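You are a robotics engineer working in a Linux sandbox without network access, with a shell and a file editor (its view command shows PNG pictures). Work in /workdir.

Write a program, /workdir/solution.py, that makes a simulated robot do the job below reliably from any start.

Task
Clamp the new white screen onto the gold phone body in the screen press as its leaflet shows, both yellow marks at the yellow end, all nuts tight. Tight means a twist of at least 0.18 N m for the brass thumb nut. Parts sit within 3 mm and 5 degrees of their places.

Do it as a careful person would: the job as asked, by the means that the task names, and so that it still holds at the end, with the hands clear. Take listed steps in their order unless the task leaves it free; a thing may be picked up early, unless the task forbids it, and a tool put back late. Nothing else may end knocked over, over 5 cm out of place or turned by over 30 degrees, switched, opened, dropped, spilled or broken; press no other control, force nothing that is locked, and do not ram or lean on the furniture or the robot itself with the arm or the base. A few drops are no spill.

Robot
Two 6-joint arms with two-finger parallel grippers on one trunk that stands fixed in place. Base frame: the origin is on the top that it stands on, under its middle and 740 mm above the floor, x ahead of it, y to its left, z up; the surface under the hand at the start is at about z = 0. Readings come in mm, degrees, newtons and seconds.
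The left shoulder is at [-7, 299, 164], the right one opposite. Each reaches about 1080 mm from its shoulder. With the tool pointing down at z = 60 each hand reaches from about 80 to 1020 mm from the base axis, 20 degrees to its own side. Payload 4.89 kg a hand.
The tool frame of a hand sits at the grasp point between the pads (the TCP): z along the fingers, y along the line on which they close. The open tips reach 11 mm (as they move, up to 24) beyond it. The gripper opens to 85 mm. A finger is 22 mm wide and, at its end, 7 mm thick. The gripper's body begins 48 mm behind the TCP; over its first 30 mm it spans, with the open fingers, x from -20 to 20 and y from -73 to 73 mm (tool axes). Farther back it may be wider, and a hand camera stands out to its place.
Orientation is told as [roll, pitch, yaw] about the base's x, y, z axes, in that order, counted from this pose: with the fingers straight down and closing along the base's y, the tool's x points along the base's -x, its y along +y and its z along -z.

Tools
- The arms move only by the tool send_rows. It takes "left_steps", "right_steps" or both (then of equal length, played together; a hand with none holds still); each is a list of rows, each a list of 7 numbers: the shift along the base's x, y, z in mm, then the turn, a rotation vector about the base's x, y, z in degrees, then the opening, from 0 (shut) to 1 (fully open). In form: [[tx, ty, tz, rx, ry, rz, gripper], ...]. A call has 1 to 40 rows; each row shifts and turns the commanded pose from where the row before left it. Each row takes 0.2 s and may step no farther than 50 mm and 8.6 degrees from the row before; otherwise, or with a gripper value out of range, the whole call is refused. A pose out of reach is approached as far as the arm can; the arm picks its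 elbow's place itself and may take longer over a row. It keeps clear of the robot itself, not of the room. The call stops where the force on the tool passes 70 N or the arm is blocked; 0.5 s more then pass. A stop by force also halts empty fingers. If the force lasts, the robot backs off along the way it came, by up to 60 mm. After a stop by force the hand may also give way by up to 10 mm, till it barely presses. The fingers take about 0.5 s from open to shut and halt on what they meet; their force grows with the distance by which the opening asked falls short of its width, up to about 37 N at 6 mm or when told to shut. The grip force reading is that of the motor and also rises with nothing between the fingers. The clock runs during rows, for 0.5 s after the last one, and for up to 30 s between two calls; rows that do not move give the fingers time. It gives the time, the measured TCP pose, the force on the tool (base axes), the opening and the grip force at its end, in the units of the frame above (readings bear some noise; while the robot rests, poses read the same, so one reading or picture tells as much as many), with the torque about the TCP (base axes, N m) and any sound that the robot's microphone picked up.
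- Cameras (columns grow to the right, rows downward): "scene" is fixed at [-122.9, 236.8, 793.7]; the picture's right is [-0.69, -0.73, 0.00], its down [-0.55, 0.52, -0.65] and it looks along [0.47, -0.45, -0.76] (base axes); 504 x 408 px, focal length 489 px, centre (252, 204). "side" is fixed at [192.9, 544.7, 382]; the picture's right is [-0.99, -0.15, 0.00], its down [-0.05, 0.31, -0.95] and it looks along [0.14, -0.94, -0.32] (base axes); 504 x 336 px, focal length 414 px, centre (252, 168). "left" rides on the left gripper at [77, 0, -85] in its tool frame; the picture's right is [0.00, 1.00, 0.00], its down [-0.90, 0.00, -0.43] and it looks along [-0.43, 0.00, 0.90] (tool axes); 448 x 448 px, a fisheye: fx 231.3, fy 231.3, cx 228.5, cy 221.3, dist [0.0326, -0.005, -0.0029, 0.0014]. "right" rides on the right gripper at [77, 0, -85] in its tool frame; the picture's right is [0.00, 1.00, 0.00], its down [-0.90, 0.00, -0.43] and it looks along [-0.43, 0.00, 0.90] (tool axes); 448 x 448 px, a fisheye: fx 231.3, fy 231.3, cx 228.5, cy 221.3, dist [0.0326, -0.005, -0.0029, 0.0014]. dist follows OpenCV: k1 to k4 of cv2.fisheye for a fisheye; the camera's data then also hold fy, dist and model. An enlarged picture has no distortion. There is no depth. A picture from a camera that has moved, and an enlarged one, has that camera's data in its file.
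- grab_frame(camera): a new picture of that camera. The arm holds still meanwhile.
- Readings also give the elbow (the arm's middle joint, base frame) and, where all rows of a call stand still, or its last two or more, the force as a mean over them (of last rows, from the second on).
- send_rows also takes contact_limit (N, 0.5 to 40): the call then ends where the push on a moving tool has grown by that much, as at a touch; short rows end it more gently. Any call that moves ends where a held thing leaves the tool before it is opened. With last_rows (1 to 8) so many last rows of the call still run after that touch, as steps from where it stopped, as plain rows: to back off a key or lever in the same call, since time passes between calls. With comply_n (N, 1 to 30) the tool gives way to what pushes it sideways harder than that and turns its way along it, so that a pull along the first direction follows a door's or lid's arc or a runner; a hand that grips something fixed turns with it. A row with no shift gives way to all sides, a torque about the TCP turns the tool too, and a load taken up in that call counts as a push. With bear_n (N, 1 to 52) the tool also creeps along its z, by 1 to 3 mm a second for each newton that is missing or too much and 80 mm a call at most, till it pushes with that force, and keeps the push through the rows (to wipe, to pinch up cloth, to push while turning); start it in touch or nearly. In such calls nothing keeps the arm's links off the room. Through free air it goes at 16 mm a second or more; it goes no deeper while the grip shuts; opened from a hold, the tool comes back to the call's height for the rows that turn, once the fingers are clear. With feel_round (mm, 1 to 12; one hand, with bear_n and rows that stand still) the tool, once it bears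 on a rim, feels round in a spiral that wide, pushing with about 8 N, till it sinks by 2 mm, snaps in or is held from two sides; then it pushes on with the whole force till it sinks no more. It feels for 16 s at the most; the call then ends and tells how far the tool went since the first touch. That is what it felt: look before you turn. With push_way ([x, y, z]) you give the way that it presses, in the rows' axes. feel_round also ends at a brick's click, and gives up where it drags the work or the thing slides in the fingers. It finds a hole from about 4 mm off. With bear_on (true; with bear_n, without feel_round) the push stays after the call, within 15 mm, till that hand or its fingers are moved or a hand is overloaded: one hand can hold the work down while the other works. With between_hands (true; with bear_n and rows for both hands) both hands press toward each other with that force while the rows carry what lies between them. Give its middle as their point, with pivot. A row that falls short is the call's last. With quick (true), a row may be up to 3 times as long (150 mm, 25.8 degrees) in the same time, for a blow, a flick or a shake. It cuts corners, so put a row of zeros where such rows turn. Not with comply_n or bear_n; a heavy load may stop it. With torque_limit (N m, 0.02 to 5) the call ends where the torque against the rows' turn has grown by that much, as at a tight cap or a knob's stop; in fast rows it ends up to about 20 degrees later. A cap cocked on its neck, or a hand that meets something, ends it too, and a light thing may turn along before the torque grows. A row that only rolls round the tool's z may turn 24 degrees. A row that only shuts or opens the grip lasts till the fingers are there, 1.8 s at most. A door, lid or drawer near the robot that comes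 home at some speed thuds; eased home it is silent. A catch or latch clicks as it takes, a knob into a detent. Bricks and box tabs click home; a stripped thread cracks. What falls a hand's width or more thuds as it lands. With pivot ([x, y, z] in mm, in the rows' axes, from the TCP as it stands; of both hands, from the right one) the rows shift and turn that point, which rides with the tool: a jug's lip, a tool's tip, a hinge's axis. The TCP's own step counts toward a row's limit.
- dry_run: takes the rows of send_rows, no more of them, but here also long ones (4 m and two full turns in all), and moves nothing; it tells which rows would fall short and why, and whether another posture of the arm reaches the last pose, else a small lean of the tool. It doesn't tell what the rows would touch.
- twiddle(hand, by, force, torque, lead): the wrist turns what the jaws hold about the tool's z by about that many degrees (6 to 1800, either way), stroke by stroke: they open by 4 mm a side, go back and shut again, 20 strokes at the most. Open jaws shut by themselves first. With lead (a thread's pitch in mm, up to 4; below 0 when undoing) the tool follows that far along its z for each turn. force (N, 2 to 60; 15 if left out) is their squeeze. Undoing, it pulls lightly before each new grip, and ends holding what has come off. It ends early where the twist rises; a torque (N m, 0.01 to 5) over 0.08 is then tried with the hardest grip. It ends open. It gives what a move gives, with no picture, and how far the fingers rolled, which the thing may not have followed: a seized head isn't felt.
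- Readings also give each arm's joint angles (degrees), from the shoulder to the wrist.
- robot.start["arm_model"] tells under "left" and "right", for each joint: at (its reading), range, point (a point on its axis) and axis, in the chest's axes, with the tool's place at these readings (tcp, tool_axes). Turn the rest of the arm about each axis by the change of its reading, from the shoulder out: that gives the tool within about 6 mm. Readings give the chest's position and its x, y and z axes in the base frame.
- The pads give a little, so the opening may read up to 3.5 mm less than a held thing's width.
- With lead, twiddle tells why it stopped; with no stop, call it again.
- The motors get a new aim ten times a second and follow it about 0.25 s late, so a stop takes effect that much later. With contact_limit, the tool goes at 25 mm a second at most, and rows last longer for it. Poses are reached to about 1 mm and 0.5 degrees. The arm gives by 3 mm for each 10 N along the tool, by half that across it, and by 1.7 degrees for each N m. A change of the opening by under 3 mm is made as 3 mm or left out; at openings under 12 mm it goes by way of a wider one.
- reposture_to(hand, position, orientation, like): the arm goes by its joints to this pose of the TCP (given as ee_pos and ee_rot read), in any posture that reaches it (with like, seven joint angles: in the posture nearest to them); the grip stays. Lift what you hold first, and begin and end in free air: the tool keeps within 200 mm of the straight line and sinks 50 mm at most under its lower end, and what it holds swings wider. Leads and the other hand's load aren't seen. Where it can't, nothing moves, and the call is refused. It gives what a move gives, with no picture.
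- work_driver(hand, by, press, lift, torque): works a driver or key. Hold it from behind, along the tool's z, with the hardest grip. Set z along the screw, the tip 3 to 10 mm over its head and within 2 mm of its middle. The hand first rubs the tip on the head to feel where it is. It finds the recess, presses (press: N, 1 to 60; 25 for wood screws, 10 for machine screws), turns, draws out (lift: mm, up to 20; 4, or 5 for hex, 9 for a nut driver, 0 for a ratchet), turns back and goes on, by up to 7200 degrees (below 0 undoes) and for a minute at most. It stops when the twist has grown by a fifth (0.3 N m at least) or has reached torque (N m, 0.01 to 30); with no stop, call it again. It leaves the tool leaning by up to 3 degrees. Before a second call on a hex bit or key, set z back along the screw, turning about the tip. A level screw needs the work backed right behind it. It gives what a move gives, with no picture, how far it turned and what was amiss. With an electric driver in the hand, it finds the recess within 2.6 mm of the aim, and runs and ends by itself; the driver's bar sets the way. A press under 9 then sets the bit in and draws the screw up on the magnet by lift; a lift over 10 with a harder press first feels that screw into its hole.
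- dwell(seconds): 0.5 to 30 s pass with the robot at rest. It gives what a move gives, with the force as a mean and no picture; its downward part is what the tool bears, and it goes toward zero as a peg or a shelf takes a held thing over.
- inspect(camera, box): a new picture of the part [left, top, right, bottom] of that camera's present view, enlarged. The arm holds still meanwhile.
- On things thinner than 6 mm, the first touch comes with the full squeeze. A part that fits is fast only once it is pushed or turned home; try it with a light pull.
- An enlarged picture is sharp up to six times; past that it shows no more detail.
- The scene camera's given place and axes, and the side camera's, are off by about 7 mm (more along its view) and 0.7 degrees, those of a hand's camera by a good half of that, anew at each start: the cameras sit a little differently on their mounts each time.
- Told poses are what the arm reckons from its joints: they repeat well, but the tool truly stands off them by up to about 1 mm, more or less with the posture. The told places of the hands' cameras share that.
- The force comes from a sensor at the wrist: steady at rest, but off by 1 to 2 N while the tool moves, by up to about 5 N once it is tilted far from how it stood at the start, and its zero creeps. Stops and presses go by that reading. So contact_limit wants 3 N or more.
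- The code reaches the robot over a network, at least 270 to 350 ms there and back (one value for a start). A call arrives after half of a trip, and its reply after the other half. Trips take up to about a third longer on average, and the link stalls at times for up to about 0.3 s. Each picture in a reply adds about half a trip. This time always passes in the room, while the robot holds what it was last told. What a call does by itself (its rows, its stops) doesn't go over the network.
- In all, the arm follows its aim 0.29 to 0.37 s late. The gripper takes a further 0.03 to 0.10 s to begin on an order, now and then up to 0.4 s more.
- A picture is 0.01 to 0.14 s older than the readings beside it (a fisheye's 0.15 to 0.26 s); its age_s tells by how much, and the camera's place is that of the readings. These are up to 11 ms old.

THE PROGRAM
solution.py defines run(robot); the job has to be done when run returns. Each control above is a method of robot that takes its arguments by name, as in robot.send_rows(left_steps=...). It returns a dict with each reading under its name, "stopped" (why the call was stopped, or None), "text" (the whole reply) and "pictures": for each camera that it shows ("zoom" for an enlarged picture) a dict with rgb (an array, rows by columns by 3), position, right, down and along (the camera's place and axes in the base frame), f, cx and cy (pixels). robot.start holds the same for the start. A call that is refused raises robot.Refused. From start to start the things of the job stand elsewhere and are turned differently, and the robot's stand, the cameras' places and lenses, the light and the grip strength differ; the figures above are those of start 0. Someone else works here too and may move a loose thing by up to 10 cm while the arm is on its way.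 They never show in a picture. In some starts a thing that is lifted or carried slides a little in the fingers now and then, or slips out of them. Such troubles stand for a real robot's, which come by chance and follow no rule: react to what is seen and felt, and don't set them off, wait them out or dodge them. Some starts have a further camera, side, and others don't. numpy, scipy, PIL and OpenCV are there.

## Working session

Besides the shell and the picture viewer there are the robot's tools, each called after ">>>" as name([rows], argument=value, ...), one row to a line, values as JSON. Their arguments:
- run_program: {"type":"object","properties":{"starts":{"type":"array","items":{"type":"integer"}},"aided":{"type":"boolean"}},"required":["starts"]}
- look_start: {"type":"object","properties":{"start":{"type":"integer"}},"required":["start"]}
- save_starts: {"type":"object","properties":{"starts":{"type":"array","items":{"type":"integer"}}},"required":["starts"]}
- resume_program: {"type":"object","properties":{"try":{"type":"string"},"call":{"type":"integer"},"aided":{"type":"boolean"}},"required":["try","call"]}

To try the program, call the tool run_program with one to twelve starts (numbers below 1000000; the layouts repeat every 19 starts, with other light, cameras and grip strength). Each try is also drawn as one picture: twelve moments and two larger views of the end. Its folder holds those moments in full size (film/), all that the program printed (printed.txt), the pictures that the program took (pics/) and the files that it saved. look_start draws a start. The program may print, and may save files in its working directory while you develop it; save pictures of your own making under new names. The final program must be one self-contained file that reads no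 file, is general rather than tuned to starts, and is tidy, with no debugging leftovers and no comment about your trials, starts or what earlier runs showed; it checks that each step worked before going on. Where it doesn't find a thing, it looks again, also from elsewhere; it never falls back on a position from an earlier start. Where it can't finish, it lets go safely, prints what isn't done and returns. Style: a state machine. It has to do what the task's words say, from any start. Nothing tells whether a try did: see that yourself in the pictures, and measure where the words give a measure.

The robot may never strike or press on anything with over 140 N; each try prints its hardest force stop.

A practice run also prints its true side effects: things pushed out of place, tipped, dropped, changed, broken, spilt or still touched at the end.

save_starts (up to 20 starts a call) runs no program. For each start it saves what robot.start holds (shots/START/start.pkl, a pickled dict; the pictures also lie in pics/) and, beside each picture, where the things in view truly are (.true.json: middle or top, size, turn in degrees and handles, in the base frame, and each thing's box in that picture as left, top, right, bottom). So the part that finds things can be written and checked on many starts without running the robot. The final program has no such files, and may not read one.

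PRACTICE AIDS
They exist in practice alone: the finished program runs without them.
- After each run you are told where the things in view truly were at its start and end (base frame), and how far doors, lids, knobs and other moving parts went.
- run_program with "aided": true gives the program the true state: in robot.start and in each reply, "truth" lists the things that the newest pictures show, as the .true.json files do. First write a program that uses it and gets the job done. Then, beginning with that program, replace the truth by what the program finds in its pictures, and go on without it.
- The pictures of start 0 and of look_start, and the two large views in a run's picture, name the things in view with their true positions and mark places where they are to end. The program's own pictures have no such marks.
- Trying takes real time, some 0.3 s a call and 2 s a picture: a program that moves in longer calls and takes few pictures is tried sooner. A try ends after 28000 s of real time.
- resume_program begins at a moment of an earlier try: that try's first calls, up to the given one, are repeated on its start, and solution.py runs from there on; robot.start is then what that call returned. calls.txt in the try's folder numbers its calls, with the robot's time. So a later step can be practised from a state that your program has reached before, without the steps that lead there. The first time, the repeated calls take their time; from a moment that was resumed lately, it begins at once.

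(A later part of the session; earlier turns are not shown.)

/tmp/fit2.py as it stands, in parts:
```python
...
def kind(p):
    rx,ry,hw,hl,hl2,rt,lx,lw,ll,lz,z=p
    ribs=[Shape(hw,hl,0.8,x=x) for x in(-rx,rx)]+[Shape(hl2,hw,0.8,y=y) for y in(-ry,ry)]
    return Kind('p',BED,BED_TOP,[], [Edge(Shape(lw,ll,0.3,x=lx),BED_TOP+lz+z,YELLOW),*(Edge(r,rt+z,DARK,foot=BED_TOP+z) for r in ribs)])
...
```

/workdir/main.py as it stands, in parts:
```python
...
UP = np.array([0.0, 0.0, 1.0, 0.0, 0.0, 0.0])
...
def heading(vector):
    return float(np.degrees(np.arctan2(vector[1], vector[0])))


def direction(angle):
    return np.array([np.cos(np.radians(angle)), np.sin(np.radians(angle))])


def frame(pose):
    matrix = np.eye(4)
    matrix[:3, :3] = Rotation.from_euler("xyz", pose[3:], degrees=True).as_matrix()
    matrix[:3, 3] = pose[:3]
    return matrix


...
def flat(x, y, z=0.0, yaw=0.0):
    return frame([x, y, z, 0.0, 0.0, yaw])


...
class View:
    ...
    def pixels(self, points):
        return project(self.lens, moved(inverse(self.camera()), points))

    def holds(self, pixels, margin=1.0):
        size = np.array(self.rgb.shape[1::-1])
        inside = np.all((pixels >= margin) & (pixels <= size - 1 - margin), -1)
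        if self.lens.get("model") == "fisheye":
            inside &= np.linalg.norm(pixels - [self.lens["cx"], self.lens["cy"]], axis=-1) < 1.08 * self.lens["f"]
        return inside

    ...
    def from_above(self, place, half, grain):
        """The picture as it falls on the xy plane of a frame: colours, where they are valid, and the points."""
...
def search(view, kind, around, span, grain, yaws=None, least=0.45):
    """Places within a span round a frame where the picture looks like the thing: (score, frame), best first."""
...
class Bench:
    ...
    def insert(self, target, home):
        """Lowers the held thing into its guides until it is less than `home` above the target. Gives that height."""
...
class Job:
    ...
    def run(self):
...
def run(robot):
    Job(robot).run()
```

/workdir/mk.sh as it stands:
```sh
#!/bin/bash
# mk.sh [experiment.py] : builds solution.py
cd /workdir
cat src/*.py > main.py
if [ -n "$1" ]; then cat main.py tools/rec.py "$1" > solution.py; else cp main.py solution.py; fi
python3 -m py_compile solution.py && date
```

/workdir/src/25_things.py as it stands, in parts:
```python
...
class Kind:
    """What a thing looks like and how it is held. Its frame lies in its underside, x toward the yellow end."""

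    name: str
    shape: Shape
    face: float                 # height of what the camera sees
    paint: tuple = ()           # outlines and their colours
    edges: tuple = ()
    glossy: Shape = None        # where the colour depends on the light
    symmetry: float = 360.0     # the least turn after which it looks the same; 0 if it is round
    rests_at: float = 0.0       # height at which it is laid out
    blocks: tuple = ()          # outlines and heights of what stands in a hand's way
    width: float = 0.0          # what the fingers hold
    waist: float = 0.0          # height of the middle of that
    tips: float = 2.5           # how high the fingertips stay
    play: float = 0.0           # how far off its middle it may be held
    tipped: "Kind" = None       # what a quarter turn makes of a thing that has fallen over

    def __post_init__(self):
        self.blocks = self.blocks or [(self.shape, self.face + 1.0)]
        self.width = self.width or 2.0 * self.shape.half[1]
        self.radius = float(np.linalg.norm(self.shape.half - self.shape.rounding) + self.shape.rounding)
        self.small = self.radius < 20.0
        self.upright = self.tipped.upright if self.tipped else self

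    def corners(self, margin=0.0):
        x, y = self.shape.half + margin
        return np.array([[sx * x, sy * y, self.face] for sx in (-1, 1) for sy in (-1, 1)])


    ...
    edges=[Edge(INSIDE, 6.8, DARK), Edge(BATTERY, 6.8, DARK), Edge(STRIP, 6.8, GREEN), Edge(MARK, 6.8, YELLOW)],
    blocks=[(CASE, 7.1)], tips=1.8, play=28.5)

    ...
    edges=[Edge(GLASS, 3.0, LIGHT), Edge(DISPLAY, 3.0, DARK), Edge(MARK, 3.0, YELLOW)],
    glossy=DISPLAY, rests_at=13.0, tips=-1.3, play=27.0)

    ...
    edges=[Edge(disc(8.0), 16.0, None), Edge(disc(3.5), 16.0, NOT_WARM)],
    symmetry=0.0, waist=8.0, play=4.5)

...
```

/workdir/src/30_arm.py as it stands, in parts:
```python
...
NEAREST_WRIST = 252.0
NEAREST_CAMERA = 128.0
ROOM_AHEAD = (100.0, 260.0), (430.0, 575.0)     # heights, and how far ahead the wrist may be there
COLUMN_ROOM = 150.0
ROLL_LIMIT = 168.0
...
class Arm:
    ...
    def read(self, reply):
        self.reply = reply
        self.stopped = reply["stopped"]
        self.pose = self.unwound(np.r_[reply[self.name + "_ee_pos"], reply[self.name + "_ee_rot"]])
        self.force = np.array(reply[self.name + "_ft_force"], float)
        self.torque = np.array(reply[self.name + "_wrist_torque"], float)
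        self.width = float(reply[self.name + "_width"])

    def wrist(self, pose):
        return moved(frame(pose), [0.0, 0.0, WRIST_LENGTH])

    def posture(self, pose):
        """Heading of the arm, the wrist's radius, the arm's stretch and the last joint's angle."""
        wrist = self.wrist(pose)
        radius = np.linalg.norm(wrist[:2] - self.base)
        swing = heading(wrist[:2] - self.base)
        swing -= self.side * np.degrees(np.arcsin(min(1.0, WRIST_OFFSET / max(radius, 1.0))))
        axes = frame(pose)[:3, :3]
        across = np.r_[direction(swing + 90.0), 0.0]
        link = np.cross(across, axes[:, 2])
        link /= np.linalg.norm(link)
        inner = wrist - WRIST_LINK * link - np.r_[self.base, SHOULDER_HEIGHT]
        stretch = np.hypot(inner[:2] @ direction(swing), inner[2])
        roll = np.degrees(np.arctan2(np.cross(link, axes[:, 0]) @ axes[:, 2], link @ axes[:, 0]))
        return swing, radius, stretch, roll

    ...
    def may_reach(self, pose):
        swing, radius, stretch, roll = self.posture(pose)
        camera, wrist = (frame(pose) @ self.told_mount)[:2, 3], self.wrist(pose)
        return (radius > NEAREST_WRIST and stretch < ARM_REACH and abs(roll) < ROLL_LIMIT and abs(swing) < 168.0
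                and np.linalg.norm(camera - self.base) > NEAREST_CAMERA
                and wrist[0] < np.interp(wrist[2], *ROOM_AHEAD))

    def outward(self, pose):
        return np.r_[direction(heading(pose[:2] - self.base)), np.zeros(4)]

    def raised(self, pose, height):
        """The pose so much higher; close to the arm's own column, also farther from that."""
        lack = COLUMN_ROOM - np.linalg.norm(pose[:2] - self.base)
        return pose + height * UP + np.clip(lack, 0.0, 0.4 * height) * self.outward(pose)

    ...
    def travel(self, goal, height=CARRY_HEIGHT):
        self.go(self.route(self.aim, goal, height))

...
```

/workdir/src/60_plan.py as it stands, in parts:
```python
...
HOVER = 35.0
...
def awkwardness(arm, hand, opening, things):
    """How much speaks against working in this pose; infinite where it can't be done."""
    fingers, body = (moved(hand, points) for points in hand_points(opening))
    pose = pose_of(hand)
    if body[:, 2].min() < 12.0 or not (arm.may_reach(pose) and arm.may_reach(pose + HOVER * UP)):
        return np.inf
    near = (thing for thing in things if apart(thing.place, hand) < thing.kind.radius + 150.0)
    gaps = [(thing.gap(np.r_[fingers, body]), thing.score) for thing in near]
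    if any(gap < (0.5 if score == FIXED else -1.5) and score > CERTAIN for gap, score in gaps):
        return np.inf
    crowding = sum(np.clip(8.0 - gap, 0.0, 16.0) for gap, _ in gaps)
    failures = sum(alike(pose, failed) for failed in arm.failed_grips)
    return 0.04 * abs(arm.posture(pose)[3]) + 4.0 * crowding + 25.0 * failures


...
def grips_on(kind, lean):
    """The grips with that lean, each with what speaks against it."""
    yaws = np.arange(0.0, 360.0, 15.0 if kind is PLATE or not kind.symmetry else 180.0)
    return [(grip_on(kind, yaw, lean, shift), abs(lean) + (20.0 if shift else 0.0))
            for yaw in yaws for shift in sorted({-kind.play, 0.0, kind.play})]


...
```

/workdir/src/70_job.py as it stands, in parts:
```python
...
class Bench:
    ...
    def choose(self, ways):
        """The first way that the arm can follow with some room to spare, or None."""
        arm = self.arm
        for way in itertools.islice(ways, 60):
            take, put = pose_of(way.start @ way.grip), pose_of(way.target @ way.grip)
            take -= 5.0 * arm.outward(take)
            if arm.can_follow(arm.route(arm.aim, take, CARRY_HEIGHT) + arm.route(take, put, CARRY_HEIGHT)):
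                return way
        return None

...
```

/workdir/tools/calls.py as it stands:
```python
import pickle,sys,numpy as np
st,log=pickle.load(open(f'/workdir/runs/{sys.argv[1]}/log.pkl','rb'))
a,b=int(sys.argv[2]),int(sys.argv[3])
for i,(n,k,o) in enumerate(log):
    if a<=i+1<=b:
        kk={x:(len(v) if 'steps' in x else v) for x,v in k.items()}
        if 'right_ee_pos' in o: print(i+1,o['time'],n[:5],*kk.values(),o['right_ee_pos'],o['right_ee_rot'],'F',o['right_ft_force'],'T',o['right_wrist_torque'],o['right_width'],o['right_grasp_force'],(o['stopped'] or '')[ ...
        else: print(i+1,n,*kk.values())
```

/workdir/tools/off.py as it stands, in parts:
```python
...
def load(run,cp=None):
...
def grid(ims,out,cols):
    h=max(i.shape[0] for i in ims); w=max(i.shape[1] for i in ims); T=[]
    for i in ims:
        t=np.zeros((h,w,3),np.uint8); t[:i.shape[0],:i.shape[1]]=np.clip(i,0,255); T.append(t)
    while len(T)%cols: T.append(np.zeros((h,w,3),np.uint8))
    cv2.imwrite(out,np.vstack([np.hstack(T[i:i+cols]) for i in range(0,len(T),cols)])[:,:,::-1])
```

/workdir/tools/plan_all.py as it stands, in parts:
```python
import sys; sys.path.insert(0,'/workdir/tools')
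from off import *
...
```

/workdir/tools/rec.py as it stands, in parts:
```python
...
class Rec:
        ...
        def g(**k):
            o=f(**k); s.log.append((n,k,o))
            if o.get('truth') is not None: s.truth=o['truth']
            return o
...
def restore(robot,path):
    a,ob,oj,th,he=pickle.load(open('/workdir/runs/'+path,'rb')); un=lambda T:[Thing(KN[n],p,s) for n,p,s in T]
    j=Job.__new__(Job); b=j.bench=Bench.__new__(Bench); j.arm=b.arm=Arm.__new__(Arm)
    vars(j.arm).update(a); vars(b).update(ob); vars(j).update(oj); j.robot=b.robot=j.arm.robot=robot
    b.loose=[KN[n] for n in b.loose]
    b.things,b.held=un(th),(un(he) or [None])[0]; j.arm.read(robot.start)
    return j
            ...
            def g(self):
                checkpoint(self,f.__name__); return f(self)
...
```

```bash
cd /workdir && python3 tools/calls.py 028_start18 465 474 | cut -c1-200; echo; python3 tools/calls.py 028_start18 496 501 | cut -c1-200;echo;  python3 tools/calls.py 028_start18 534 544 | cut -c1-200; echo; python3 tools/calls.py 028_start18 584 596 | cut -c1-200; sed -n '/call 458/,/call 474/p' runs/028_start18/notes.txt | cut -c1-200;  sed -n '/call 565/,/call 637/p' runs/028_start18/notes.txt | cut -c1-200
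```

```text
465 dry_run 9
466 dry_run 6
467 953.9 send_ 9 [170.1, -317.9, 115.1] [0.1, 51.2, 15.0] F [1.4, -1.2, 0.4] T [0.16, 0.12, -0.18] 26.0 0.0  
468 957.5 send_ 13 7.0 [160.9, -327.8, 61.1] [0.1, 51.1, 15.1] F [0.1, -0.7, 1.1] T [0.13, -0.07, -0.07] 26.0 0.1  
469 inspect right [188, 227, 262, 301]
470 959.6 send_ 2 [160.8, -327.8, 61.2] [0.1, 51.1, 15.1] F [0.5, -0.6, 1.2] T [0.13, -0.05, -0.08] 26.0 0.0  
471 961.4 send_ 9 7.0 [157.9, -331.1, 50.9] [0.1, 51.2, 15.1] F [1.1, -1.7, -0.2] T [0.18, 0.17, -0.21] 26.0 0.0  
472 963.2 send_ 4 [158.0, -331.1, 51.0] [0.1, 51.1, 15.1] F [1.2, -1.6, 0.1] T [0.17, 0.14, -0.2] 26.0 0.1  
473 965.2 send_ 5 [158.0, -331.1, 50.9] [0.1, 51.1, 15.1] F [1.2, -1.5, 0.1] T [0.18, 0.14, -0.19] 36.4 0.1  
474 967.4 send_ 6 [170.6, -318.4, 114.9] [0.1, 51.1, 15.1] F [0.8, -2.0, 0.0] T [0.21, 0.1, -0.26] 36.4 0.1  

496 1017.6 send_ 8 [160.6, -307.8, 115.4] [-0.2, 50.9, 65.0] F [-0.9, 0.2, -0.9] T [-0.11, -0.03, 0.12] 26.4 0.1  
497 1021.2 send_ 13 7.0 [151.5, -319.6, 61.1] [-0.2, 50.9, 64.9] F [0.1, -0.6, 0.2] T [0.08, 0.05, 0.0] 26.4 0.1  
498 inspect right [206, 225, 280, 299]
499 1023.1 send_ 2 [152.6, -318.0, 61.0] [-0.2, 50.9, 65.0] F [0.2, -0.3, -0.2] T [0.0, 0.07, -0.01] 26.4 0.1  
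500 1024.9 send_ 9 7.0 [150.1, -321.2, 52.8] [-0.2, 50.9, 65.0] F [0.2, 0.1, -0.7] T [-0.07, 0.07, 0.01] 26.4 0.1  
501 1026.7 send_ 4 [150.1, -321.2, 52.8] [-0.2, 50.9, 65.0] F [0.1, 0.0, -0.6] T [-0.06, 0.07, 0.0] 26.4 0.0  

534 1093.2 send_ 2 [148.6, -336.5, 28.0] [0.0, 51.1, 24.9] F [-0.3, -1.6, -0.1] T [0.16, 0.02, -0.17] 26.0 0.1  
535 1094.6 send_ 2 [149.0, -335.8, 27.1] [0.4, 50.6, 25.2] F [0.7, -1.1, -0.4] T [0.11, 0.13, -0.15] 26.0 0.1  
536 1096.1 send_ 2 [149.0, -335.8, 27.1] [0.4, 50.6, 25.2] F [0.6, -0.9, -0.5] T [0.09, 0.14, -0.13] 26.0 0.1  
537 1097.5 send_ 2 [149.0, -335.8, 27.1] [0.4, 50.6, 25.2] F [0.7, -1.1, -0.4] T [0.11, 0.13, -0.15] 26.0 0.2  
538 1098.9 send_ 2 [148.9, -335.8, 26.0] [0.4, 50.6, 25.2] F [0.7, -0.7, -0.3] T [0.07, 0.12, -0.11] 26.0 0.1  
539 1101.1 send_ 5 [148.9, -335.8, 25.9] [0.4, 50.6, 25.2] F [0.8, -0.4, -0.2] T [0.05, 0.12, -0.09] 14.8 21.3  
540 1102.5 send_ 5 [152.1, -333.3, 36.8] [0.4, 50.6, 25.2] F [0.9, -0.9, 0.1] T [0.12, 0.1, -0.15] 14.8 21.3  
541 1104.4 send_ 4 [152.0, -333.3, 36.8] [0.4, 50.6, 25.2] F [0.9, -0.9, -0.1] T [0.1, 0.12, -0.15] 14.8 21.0  
542 1105.7 send_ 13 [152.0, -333.3, 36.8] [0.4, 50.6, 25.2] F [0.8, -1.1, -0.1] T [0.12, 0.11, -0.17] 14.8 20.9  
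543 1107.6 send_ 5 [152.1, -333.3, 36.7] [0.4, 50.6, 25.2] F [1.1, -0.9, -0.2] T [0.11, 0.15, -0.16] 25.2 0.1  
544 1108.9 send_ 7 [152.0, -333.3, 36.7] [0.4, 50.6, 25.2] F [1.0, -1.1, -0.1] T [0.12, 0.14, -0.18] 25.2 0.0  

584 1205.2 send_ 5 [208.5, -205.1, 310.0] [0.4, 20.0, 55.6] F [0.7, 0.1, -0.4] T [0.01, 0.11, -0.03] 85.2 0.0  
585 inspect right [181, 102, 255, 176]
586 dry_run 7
587 dry_run 6
588 1210.2 send_ 9 [169.4, -315.9, 114.8] [0.2, 45.4, 25.0] F [0.6, -1.2, 0.8] T [0.18, 0.0, -0.11] 26.0 0.0  
589 1213.6 send_ 12 7.0 [162.1, -323.0, 61.9] [0.2, 45.3, 25.1] F [1.0, -1.9, 0.4] T [0.24, 0.07, -0.22] 26.0 0.1  
590 inspect right [191, 220, 265, 294]
591 1215.6 send_ 2 [161.4, -323.8, 61.9] [0.2, 45.3, 25.1] F [1.2, -1.4, 0.6] T [0.2, 0.07, -0.18] 26.0 0.1  
592 1218.5 send_ 9 7.0 [152.7, -332.4, 33.0] [0.2, 45.3, 25.1] F [0.7, -1.8, 0.2] T [0.2, 0.05, -0.18] 26.0 0.1  
593 1221.1 send_ 8 5.0 [151.8, -334.2, 27.0] [0.2, 45.3, 25.1] F [0.3, -0.8, 1.5] T [0.19, -0.08, -0.1] 26.0 0.0  
594 1222.4 send_ 1 [151.8, -334.2, 27.0] [0.2, 45.3, 25.1] F [0.3, -0.8, 1.3] T [0.18, -0.08, -0.09] 26.0 0.0  
595 1223.8 send_ 2 [150.8, -333.6, 27.1] [0.2, 45.3, 25.1] F [1.1, -0.7, 1.1] T [0.15, 0.05, -0.14] 26.0 0.1  
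596 1225.3 send_ 2 [150.3, -334.2, 26.9] [0.2, 45.3, 25.1] F [0.9, -1.3, 0.8] T [0.2, 0.04, -0.18] 26.0 0.1  
== put_buffer call 458 t 941.3
recognise orange buffer False [0.85, 0.84] [137.82, -340.06, 0.0, 0.0, 0.0, -165.0]
  measured [137.43, -340.5, 1.98, 0.0, 0.0, -165.0] 1.0 1.0
rearrange orange buffer False False 51.49
  look orange buffer False [0.15, 0.6, 0.2, -0.12, 0.46, 0.0] 0.99
put buffer: the fingers met something on their way down
== put_buffer call 474 t 967.4
== put_buffer call 565 t 1160.0
  look orange buffer False [7.72, -4.3, 15.16, -9.13, -36.6, 0.0] 0.42
  look orange buffer False [-2.62, -6.46, 5.85, -24.62, 4.88, -0.0] 0.43
  look orange buffer False [2.09, 6.56, -1.11, 14.68, -11.44, 0.0] 0.3
seen nut:0.92@345,-419 nut:0.91@370,-346 nut:0.90@409,-416 nut:0.89@273,-419 bufferL:0.83@141,-338 nut:0.66@143,-338
recognise orange buffer False [0.85, 0.84] [140.36, -337.98, -3.48, 0.0, 0.0, -155.0]
  measured [140.81, -337.67, 2.37, 0.0, 0.0, -155.0] 1.0 1.0
rearrange orange buffer False False 45.67
  look orange buffer False [0.64, 0.7, -0.08, -0.3, 0.16, 0.0] 1.0
  take orange buffer [150.4, -334.1, 27.7, 0.2, 45.3, 25.1] [-0.14, -0.03, -0.31, -0.2, -0.3, -0.1] w 14.8 20.5 [1.5, -1.1, 0.8]
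  staged [0.02, 0.05, -0.1, 0.3, 0.1, 0.2]
recognise orange buffer False [0.94, 0.95] [293.11, -178.84, -1.7, 0.0, 0.0, -164.0]
  measured [292.94, -178.72, 2.97, 0.0, 0.0, -164.0] 1.0 1.0
  look orange buffer False [0.23, 0.13, -0.09, 0.05, 0.03, -0.0] 1.0
  take orange buffer [292.9, -179.0, 27.0, -0.2, 0.0, 15.5] [-0.16, 0.1, -0.3, 0.2, 0.0, 0.5] w 14.8 20.9 [0.9, -0.9, 0.7]
  look orange buffer False [-0.13, 0.47, -0.04, 0.37, 0.08, -0.0] 0.86
  lowered [-0.24, -0.32, 0.06, 0.33, 0.22, 0.17] [1.2, -0.1, 0.9]
  look orange buffer False [-0.32, -0.33, 0.26, 0.14, 0.26, -0.0] 0.92
== put_buffer call 637 t 1304.7
```

```bash
cd /workdir && python3 - <<'EOF'
import pickle,sys
sys.path.insert(0,'/workdir')
st,log=pickle.load(open('/workdir/runs/028_start18/log.pkl','rb'))
def txt(o): return ' | '.join(l for l in o['text'].split('\n') if not l.startswith(('left_','right_','chest','time','truth','picture','Picture')))[:420]
for i in (465,466,471,500,540,542):
    n,k,o=log[i-1]; print(i,txt(o), o.get('right_joint angles'),o.get('right_elbow'))
for i in (468,470,497,533,538,589,596):
    n,k,o=log[i-1]; print(i,o['right_ee_pos'],o['right_ee_rot'],o.get('right_joint angles'),o.get('right_elbow'))
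print(st['arm_model']['right'])
EOF
```

```text
465 right hand would fall short: row 4 (row 4: the arm would meet the robot's body; short by 39.0 mm and 0.0 degrees; another posture of the arm reaches the last pose) None None
466 every row is in reach None None
471 right hand out of reach, approached as far as the arm can: row 4 (row 4: the arm would meet the robot's body; short by 4.0 mm and 0.0 degrees) | right joints allow a turn about the tool's z of: [0.0, -60.0] [0.7, -3.2, 0.0, 145.2, 91.7, 101.1, -9.1] [36.1, -412.9, 588.0]
500 right hand out of reach, approached as far as the arm can: row 4 (row 4: the arm would meet the robot's body; short by 4.0 mm and 0.0 degrees) | right joints allow a turn about the tool's z of: [60.0, 0.0] [33.0, -2.7, 0.0, 145.2, 96.3, 114.4, -21.5] [38.9, -425.0, 588.9]
540 right hand out of reach, approached as far as the arm can: row 2 (row 2: the arm would meet the robot's body; short by 7.0 mm and 0.0 degrees) | right joints allow a turn about the tool's z of: [0.0, -20.0] [6.5, -1.2, 0.0, 146.6, 96.3, 103.9, -12.1] [51.1, -413.9, 589.1]
542 right hand out of reach, approached as far as the arm can: row 1 (row 1: the arm would meet the robot's body; short by 27.0 mm and 0.0 degrees) | right joints allow a turn about the tool's z of: [0.0, -20.0] [6.5, -1.2, 0.0, 146.6, 96.3, 103.9, -12.1] [51.1, -413.9, 589.1]
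468 [160.9, -327.8, 61.1] [0.1, 51.1, 15.1] [1.4, -4.4, 0.0, 143.8, 89.1, 100.6, -8.7] [26.9, -414.1, 587.9]
470 [160.8, -327.8, 61.2] [0.1, 51.1, 15.1] [1.4, -4.4, 0.0, 143.8, 89.1, 100.5, -8.7] [26.9, -414.1, 587.9]
497 [151.5, -319.6, 61.1] [-0.2, 50.9, 64.9] [33.1, -3.8, 0.0, 144.3, 94.3, 114.3, -21.4] [32.0, -430.0, 587.9]
533 [149.1, -335.6, 24.8] [0.0, 51.1, 24.9] [6.3, 1.2, 0.0, 147.7, 99.3, 104.3, -11.9] [68.0, -411.9, 589.0]
538 [148.9, -335.8, 26.0] [0.4, 50.6, 25.2] [6.1, 0.5, 0.0, 147.9, 99.3, 104.3, -12.4] [62.9, -413.0, 589.1]
589 [162.1, -323.0, 61.9] [0.2, 45.3, 25.1] [7.5, -8.9, 0.0, 145.0, 92.1, 102.2, -12.6] [-6.0, -422.0, 584.1]
596 [150.3, -334.2, 26.9] [0.2, 45.3, 25.1] [5.4, -4.9, 0.0, 150.0, 101.4, 103.7, -14.1] [23.1, -416.0, 587.0]
{'at': [-74.16, -11.4, 0.0, 108.03, 96.77, 89.98, -74.17], 'range': [[-170.0, 170.0], [-95.0, 112.0], [0.0, 0.0], [2.0, 164.0], [-66.0, 273.0], [-170.0, 170.0], [-175.0, 175.0]], 'point': [[60.0, -420.0, 0.0], [192.8, -382.3, 0.0], [192.8, -382.3, 0.0], [43.8, -337.3, 416.6], [150.1, -711.8, 371.4], [272.3, -677.2, 371.4], [299.7, -773.6, 271.7]], 'axis': [[0.0, 0.0, 1.0], [0.962, 0.273, 0.0], [0.0, 0.0, 0.0], [0.962, 0.273, 0.0], [-0.962, -0.273, 0.0], [-0.273, 0.962, -0.0025], [0.0011, -0.0023, -1.0]], 'slides': [False, False, False, False, False, False, False], 'tcp': [299.8, -773.9, 129.6], 'tool_axes': [[-1.0, -0.0003, -0.0011], [-0.0002, 1.0, -0.0023], [0.0011, -0.0023, -1.0]]}
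```

```bash
cd /workdir && cat > /tmp/e.py <<'EOF'
import re
def exp(robot):
    j=restore(robot,'028_start18/cp_458.pkl'); a=j.arm; a.opening=26.0
    a.travel(np.r_[a.base+190*direction(45),115,0,45,35])
    out=open('map.txt','w')
    for lean in (22,30,38,45,51,58,65):
        for dy in (-50,-25,0,25,50):
            line=[]
            for r in (105,115,125,135,145,160,175):
                P=lambda r,z:np.r_[a.base+r*direction(45),z,0,lean,45+dy]
                res=[]
                for zs in (np.arange(114,23,-3.),np.arange(24,115,3.)):
                    pre=a.rows([P(230,zs[0]),P(r,zs[0])],2000.,60.)
                    rows=a.rows([P(230,zs[0]),P(r,zs[0])]+[P(r,z) for z in zs[1:]],2000.,60.)
                    t=robot.dry_run(right_steps=rows)['text']
                    m=re.search(r'row (\d+)',t) if 'fall short' in t else None
                    if not m: res.append('ok'); break
                    k=int(m.group(1))-len(pre); res.append('X' if k<=0 else str(int(zs[k])))
                line.append('/'.join(res).ljust(8))
            print(lean,str(dy).rjust(3),*line,file=out)
    out.close()
EOF
./mk.sh /tmp/e.py
```

```text
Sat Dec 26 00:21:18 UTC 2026
```

>>> resume_program(try="028_start18", call=458, aided=true)

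```text
start 18: the program ran to its end; ended at 1094 s after 386 calls; force stops 0; side effects: none; picture: runs/029_start18/film.png
truly, at the start (base frame, mm): gold phone body middle [217.0, -165.0, 4.0], turned 85.0 degrees; new white screen middle [268.0, -282.0, 15.0], turned -76.0 degrees; red pressure plate middle [434.0, -217.0, 17.0], turned 4.0 degrees; orange buffer middle [498.0, -496.0, 8.0], turned -65.0 degrees; orange buffer middle [153.0, -273.0, 8.0], turned 36.0 degrees; orange buffer middle [137.0, -341.0, 8.0], turned -43.0 degrees; orange buffer middle [416.0, -367.0, 8.0], turned -18.0 degrees; brass thumb nut middle [408.0, -417.0, 7.0], turned -86.0 degrees; brass thumb nut middle [368.0, -346.0, 7.0], turned 180.0 degrees; brass thumb nut middle [344.0, -420.0, 7.0], turned 94.0 degrees; brass thumb nut middle [272.0, -419.0, 7.0], turned 169.0 degrees; folded orange t-shirt middle [270.0, -712.0, 29.0], turned -89.0 degrees; screen press leaflet middle [619.0, -195.0, 133.0], turned -90.0 degrees; folded orange t-shirt middle [277.0, -709.0, 9.0], turned -91.0 degrees; rear housing middle [356.0, 220.0, 14.0], turned -90.0 degrees; screen rest middle [268.0, -282.0, 7.0], turned -76.0 degrees
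truly, at the end (base frame, mm): gold phone body middle [356.0, -40.0, 18.0], turned -90.0 degrees; new white screen middle [356.0, -40.0, 22.0], turned -90.0 degrees; red pressure plate middle [356.0, -39.0, 40.0], turned 90.0 degrees; orange buffer middle [406.0, 7.0, 40.0], turned -9.0 degrees; orange buffer middle [306.0, -85.0, 40.0], turned 8.0 degrees; orange buffer middle [137.0, -341.0, 8.0], turned -43.0 degrees; orange buffer middle [374.0, -26.0, 40.0], turned 2.0 degrees; brass thumb nut middle [408.0, -417.0, 7.0], turned -86.0 degrees; brass thumb nut middle [368.0, -346.0, 7.0], turned 180.0 degrees; brass thumb nut middle [344.0, -420.0, 7.0], turned 94.0 degrees; brass thumb nut middle [272.0, -419.0, 7.0], turned 169.0 degrees; screen rest middle [268.0, -283.0, 7.0], turned -76.0 degrees; bar phone leaflet middle [620.0, 365.0, 133.0], turned -90.0 degrees; steel inner frame middle [416.0, 345.0, 4.0], turned -90.0 degrees; number keypad middle [416.0, 505.0, 3.0], turned -90.0 degrees; call key strip middle [346.0, 505.0, 3.0], turned -90.0 degrees
```

```bash
cd /workdir && cat runs/$(ls runs | tail -1)/map.txt
```

```text
22 -50 X/X      X/X      X/X      X/X      X/X      X/X      105/X   
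22 -25 X/X      X/X      X/X      X/X      108/X    90/X     ok      
22   0 X/X      X/X      X/X      X/X      ok       ok       ok      
22  25 X/X      X/X      X/X      X/X      33/X     ok       ok      
22  50 X/X      X/X      X/X      X/X      60/X     48/X     30/X    
30 -50 X/X      X/X      X/X      X/X      X/X      99/X     75/X    
30 -25 X/X      X/X      X/X      X/X      72/X     ok       ok      
30   0 X/X      X/X      X/63     ok       ok       ok       ok      
30  25 X/X      X/X      90/42    ok       ok       ok       ok      
30  50 X/X      X/X      90/X     45/X     33/X     ok       ok      
38 -50 X/X      X/X      X/X      X/X      X/X      69/X     ok      
38 -25 X/X      X/X      X/X      ok       ok       ok       ok      
38   0 X/X      93/36    84/48    ok       ok       ok       ok      
38  25 108/X    96/27    90/39    ok       ok       ok       ok      
38  50 X/X      99/X     93/X     ok       ok       ok       ok      
45 -50 X/X      X/X      X/X      X/X      X/X      ok       ok      
45 -25 X/X      X/30     87/39    ok       ok       ok       ok      
45   0 96/X     93/33    81/45    ok       ok       ok       ok      
45  25 96/X     96/27    90/36    ok       ok       ok       ok      
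45  50 108/X    96/X     93/30    ok       ok       ok       ok      
51 -50 X/X      X/X      X/X      X/30     X/105    ok       ok      
51 -25 X/X      108/30   84/39    ok       ok       ok       ok      
51   0 96/X     93/33    81/42    ok       ok       ok       ok      
51  25 96/X     96/27    90/36    ok       ok       ok       ok      
51  50 96/X     96/X     93/30    ok       ok       ok       ok      
58 -50 X/X      X/X      X/33     X/42     X/102    ok       ok      
58 -25 X/X      93/30    84/36    ok       ok       ok       ok      
58   0 93/X     93/30    81/36    ok       ok       ok       ok      
58  25 93/X     93/X     90/33    72/42    ok       ok       ok      
58  50 93/X     93/X     93/30    ok       ok       ok       ok      
65 -50 X/X      X/X      X/30     X/39     X/99     ok       ok      
65 -25 X/X      93/27    87/33    ok       ok       ok       ok      
65   0 93/X     93/30    78/36    ok       ok       ok       ok      
65  25 X/X      93/X     93/33    69/39    ok       ok       ok      
65  50 93/X     93/X     93/30    ok       ok       ok       ok      
```

```bash
cd /workdir && python3 - <<'EOF'
def sub(path, old, new, count=1):
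    s=open(path).read(); assert old in s, (path, old); open(path,'w').write(s.replace(old,new,count))
J='src/70_job.py'; T='src/25_things.py'; A='src/30_arm.py'; P='src/60_plan.py'
sub(A,'NEAREST_CAMERA = 128.0\n','NEAREST_HAND = (26.0, 46.0), (113.0, 137.0)     # heights, and how near to its own column the hand may be there\n')
sub(A,'COLUMN_ROOM = 150.0','COLUMN_ROOM = 160.0')
sub(A,'''        camera, wrist = (frame(pose) @ self.told_mount)[:2, 3], self.wrist(pose)
''','''        wrist = self.wrist(pose)
''')
sub(A,'''np.linalg.norm(camera - self.base) > NEAREST_CAMERA''','''np.linalg.norm(pose[:2] - self.base) > np.interp(pose[2], *NEAREST_HAND)''')
sub(A,'''        return np.r_[direction(heading(pose[:2] - self.base)), np.zeros(4)]
''','''        """The level way along the pads that leads away from the arm's own column."""
        way = direction(pose[5])
        return np.r_[way * np.sign(way @ (pose[:2] - self.base)), np.zeros(4)]
''')
sub(A,'np.clip(lack, 0.0, 0.4 * height)','np.clip(lack, 0.0, 1.3 * height)')
sub(P,'arm.may_reach(pose + HOVER * UP)','arm.may_reach(arm.raised(pose, HOVER))')
sub(J,'take -= 5.0 * arm.outward(take)','take -= 3.0 * arm.outward(take)')
sub(T,'''    play: float = 0.0           # how far off its middle it may be held
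''','''    holds: tuple = (0.0,)       # how far off its middle it may be held
''')
sub(T,'play=28.5','holds=(-28.5, 28.5)')
sub(T,'play=27.0','holds=(0.0, -27.0, 27.0)')
sub(T,'play=4.5','holds=(0.0, -4.5, 4.5)')
sub(P,'''abs(lean) + (20.0 if shift else 0.0))
            for yaw in yaws for shift in sorted({-kind.play, 0.0, kind.play})]''','''abs(lean) + 20.0 * (abs(shift) > abs(kind.holds[0])))
            for yaw in yaws for shift in kind.holds]''')
EOF
./mk.sh; python3 tools/plan_all.py $(seq 0 18) | sed 's/ nut:0\/[01]//g; s/ buf:0\/[89]//g; s/ pla:0\/1//'; sed -n '/call 651/,/call 782/p' runs/028_start0/notes.txt | cut -c1-170
```

```text
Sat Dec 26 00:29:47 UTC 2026
0 bod:0/19 scr:0/21 buf:22/26 buf:8/11 buf:0/4 buf:15/16 nutS:8/8 3.1
1 bod:0/18 scr:8/28 buf:0/4 buf:0/4 buf:30/34 buf:0/6 nutS:15/16 2.2
2 bod:0/21 scr:8/28 buf:0/4 buf:22/25 buf:0/4 buf:0/5 nutS:30/30 nutS:15/15 3.5
3 bod:0/20 scr:0/20 buf:0/5 buf:15/16 buf:15/16 buf:0/4 2.0
4 bod:0/17 scr:8/28 buf:0/4 buf:0/4 bufS:45/46 buf:0/4 nutS:8/8 3.4
5 bod:0/21 scr:0/22 buf:0/4 buf:22/28 buf:0/5 buf:8/11 nutS:8/8 nutS:22/22 nutS:8/8 4.9
6 bod:-15/30 scr:30/51 buf:15/16 buf:0/4 buf:0/4 buf:0/4 nutS:8/9 2.0
7 bod:0/16 scr:0/21 bufS:38/39 buf:15/16 buf:0/4 buf:0/4 nutS:15/15 nutS:15/16 3.3
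8 bod:15/32 scr:22/42 buf:0/4 buf:0/4 buf:8/17 buf:0/4 nutS:8/9 nutS:30/30 nutS:8/8 4.4
9 bod:0/29 scr:0/21 bufS:38/39 buf:15/16 bufS:38/39 buf:0/5 nutS:8/8 4.0
10 bod:0/16 scr:8/28 buf:22/36 buf:0/4 buf:0/5 buf:8/11 3.2
11 bod:0/17 scr:0/20 buf:0/4 buf:8/11 buf:22/26 buf:0/4 nutS:15/15 nutS:8/8 3.8
12 bod:0/19 scr:15/36 pla:30/31 buf:0/4 buf:0/4 buf:0/4 buf:0/4 2.0
13 bod:0/18 scr:0/20 buf:0/5 buf:30/34 buf:0/4 buf:0/4 2.4
14 bod:0/20 scr:0/21 pla:8/8 buf:0/4 buf:0/4 buf:0/4 buf:15/16 2.2
15 bod:0/17 scr:0/20 buf:15/16 buf:0/4 buf:30/34 buf:30/34 2.6
16 bod:0/18 scr:15/35 buf:0/4 buf:0/4 buf:30/34 buf:30/53 2.4
17 bod:0/17 scr:0/21 buf:0/4 buf:30/34 buf:0/4 buf:0/4 nutS:15/15 nutS:22/23 nutS:8/8 3.9
18 bod:0/21 scr:8/28 buf:0/5 buf:22/26 bufS:38/39 buf:0/4 nutS:15/15 3.5
== put_nut call 651 t 1353.6
seen nutL:0.68@433,-23 nutL:0.66@432,-58
seen
seen
recognise brass thumb nut False [0.46, 0.46] [355.14, -41.19, 41.67, 0.0, 0.0, -140.14]
  measured [356.35, -40.64, 43.99, 0.0, 0.0, -140.14] 0.59 0.61
  look brass thumb nut False [4.11, 0.83, 4.83, 0.09, -4.47, -0.0] 0.48
  look brass thumb nut True [4.87, 1.19, 10.52, 0.38, -0.01, -0.0] 0.49
put nut: the brass thumb nut is no longer where it was
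== put_nut call 688 t 1441.0
  look brass thumb nut False [6.98, -7.66, 23.45, -12.55, -50.06, 0.0] 0.23
  look brass thumb nut False [5.26, 9.57, -5.44, 39.49, -12.1, 0.0] 0.31
  look brass thumb nut False [-15.16, 12.76, -48.98, -4.55, 30.37, 0.0] 0.35
seen nutL:0.67@433,-23
seen
seen
recognise brass thumb nut False [0.46, 0.47] [355.53, -40.55, 38.4, 0.0, 0.0, -150.14]
  measured [356.07, -40.74, 44.37, 0.0, 0.0, -150.14] 0.6 0.62
  look brass thumb nut False [2.89, -2.67, 3.89, -4.31, -4.33, 0.0] 0.61
  look brass thumb nut True [2.68, -2.27, 7.92, -1.99, -4.69, 0.0] 0.57
  take brass thumb nut [353.7, -40.4, 74.6, 0.0, -0.1, -0.2] [-0.03, 0.15, -0.02, 0.0, 0.1, 0.06] w 26.7 33.6 [-1.4, -1.8, 1.6]
put nut: the right arm did not arrive (stopped in row 4 (right hand): the held thing left the tool; the commanded pose is now the measured one)
== put_nut call 739 t 1556.7
  look brass thumb nut False [12.0, -10.34, 7.69, -32.35, -50.33, 0.0] 0.23
  look brass thumb nut False [6.48, 7.42, -21.68, 32.23, 1.49, 0.0] 0.33
  look brass thumb nut False [-16.39, 17.41, -67.71, 2.43, 25.66, 0.0] 0.38
seen nutL:0.70@433,-23 nutL:0.68@432,-58
seen
seen nutL:0.66@379,-25
recognise brass thumb nut False [0.46, 0.47] [355.05, -41.53, 40.2, 0.0, 0.0, -150.14]
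  measured [355.45, -41.81, 45.82, 0.0, 0.0, -150.14] 0.58 0.63
  look brass thumb nut False [-5.77, -2.66, 3.39, 1.7, 1.7, 0.0] 0.55
  look brass thumb nut True [-5.16, -2.42, 6.54, 3.17, 1.77, 0.0] 0.56
put nut: the brass thumb nut is no longer where it was
== put_nut call 782 t 1663.9
```

```bash
cd /workdir && cat > tools/above.py <<'EOF'
import sys; sys.path.insert(0,'/workdir/tools')
from off import *
def above(run,a,b,x,y,z,half=90,grain=0.75,n=4):
    st,log,arms,V=load(run); ims=[]
    for v in V:
        if a<=v.call<=b and v.holds(v.pixels(np.array([[x,y,z]])),5).all():
            rgb,valid,_=v.from_above(flat(x,y,z),(half,half),grain); im=np.ascontiguousarray((rgb*valid[...,None])[::-1].clip(0,255).astype(np.uint8))
            cv2.putText(im,f"{run[4:]} {v.call} {'F' if v.lens.get('model')=='fisheye' else 'Z'}",(2,12),0,0.4,(255,255,0)); ims.append(im)
    return ims[:n]
EOF
python3 - <<'EOF'
import sys; sys.path.insert(0,'/workdir/tools')
from above import *
ims=above('028_start0',651,688,356,-40,44,n=5)+above('028_start1',639,731,356,-40,44,n=5)+above('028_start2',515,601,356,-40,44,n=5)+above('028_start18',637,687,356,-40,44,n=5)
grid(ims,'/tmp/a.png',5)
EOF
```

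```text
(no output)
```

View /tmp/a.png

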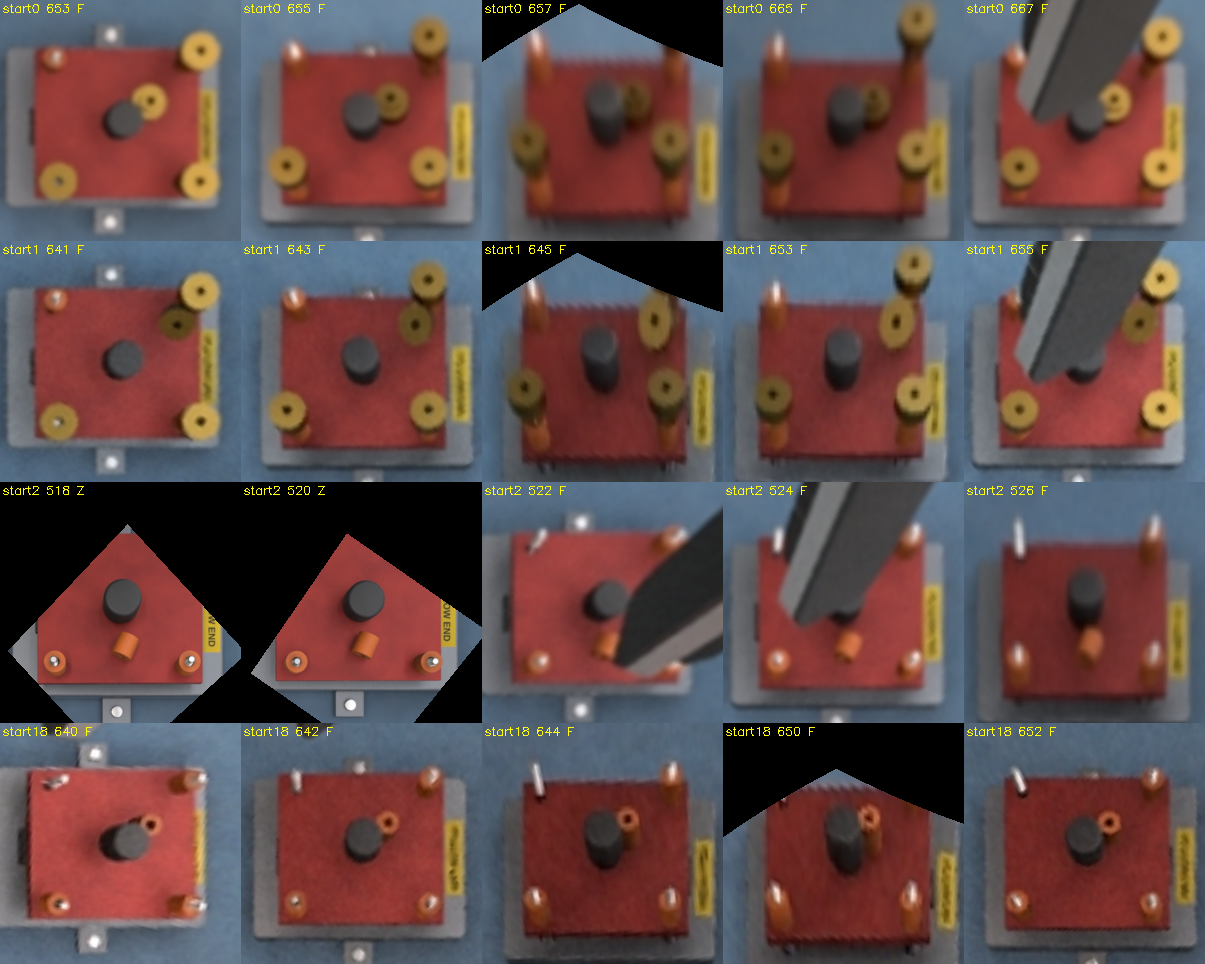

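```bash
cd /workdir && cat > tools/slips.py <<'EOF'
import pickle,glob,sys,numpy as np,os
for f in sorted(glob.glob('/workdir/runs/0*/log.pkl')):
    run=f.split('/')[-2]
    if not(sys.argv[1]<=run[:3]<=sys.argv[2]): continue
    st,log=pickle.load(open(f,'rb')); g=None; n=0
    for i,(nm,k,o) in enumerate(log):
        if 'right_ee_pos' not in o: continue
        if 'left the tool' in (o['stopped'] or '') and g:
            print(run,i+1,'w',g[2],'from',np.round(g[1]),'at',np.round(o['right_ee_pos']),'after',round(o['time']-g[0],1),'grip no',n,o.get('sound',''))
        if o['right_grasp_force']>8 and o['right_width']>10:
            if g is None: g=(o['time'],o['right_ee_pos'],o['right_width']); n+=1
        else: g=None
EOF
python3 tools/slips.py 010 028
```

```text
019_start6 355 w 16.0 from [  76. -611.   29.] at [ 156. -604.  115.] after 3.8 grip no 12 
019_start6 467 w 25.2 from [ 251. -532.   28.] at [ 301. -495.  115.] after 3.6 grip no 14 
019_start7 82 w 54.7 from [ 287. -221.   34.] at [ 327. -114.  115.] after 4.1 grip no 2 
026_start5 118 w 28.1 from [ 389. -161.   36.] at [ 389. -161.   71.] after 1.4 grip no 3 
026_start6 488 w 24.8 from [ 329. -607.   27.] at [ 363. -551.  116.] after 3.8 grip no 12 
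026_start6 528 w 24.4 from [ 332. -603.   26.] at [ 390. -316.  115.] after 5.3 grip no 13 
026_start7 79 w 55.1 from [ 286. -222.   32.] at [349. -57. 115.] after 4.0 grip no 2 
027_start10 274 w 23.8 from [ 323. -213.   27.] at [ 357. -122.  115.] after 3.6 grip no 8 
028_start0 736 w 26.7 from [354. -40.  75.] at [354. -41. 110.] after 1.4 grip no 18 
028_start0 916 w 26.7 from [361. -43.  76.] at [360. -43. 112.] after 1.3 grip no 19 
028_start1 681 w 26.9 from [354. -41.  72.] at [354. -41. 108.] after 1.4 grip no 18 
028_start1 1013 w 26.9 from [353. -42.  74.] at [353. -42. 109.] after 1.4 grip no 19 
028_start1 1114 w 26.9 from [352. -40.  74.] at [352. -39. 109.] after 1.4 grip no 20 
028_start17 1020 w 26.6 from [355. -38.  74.] at [355. -38. 109.] after 1.4 grip no 23 
028_start17 1129 w 26.6 from [354. -42.  75.] at [354. -42. 110.] after 1.5 grip no 24 
028_start17 1375 w 26.6 from [355. -42.  73.] at [354. -42. 108.] after 1.5 grip no 25 
028_start17 1479 w 26.6 from [358. -44.  75.] at [357. -44. 110.] after 1.5 grip no 26 
028_start18 242 w 27.5 from [ 355. -224.   39.] at [ 285. -158.  115.] after 5.0 grip no 6 
028_start7 154 w 55.1 from [ 326. -135.   27.] at [355. -46. 113.] after 3.5 grip no 4 
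```

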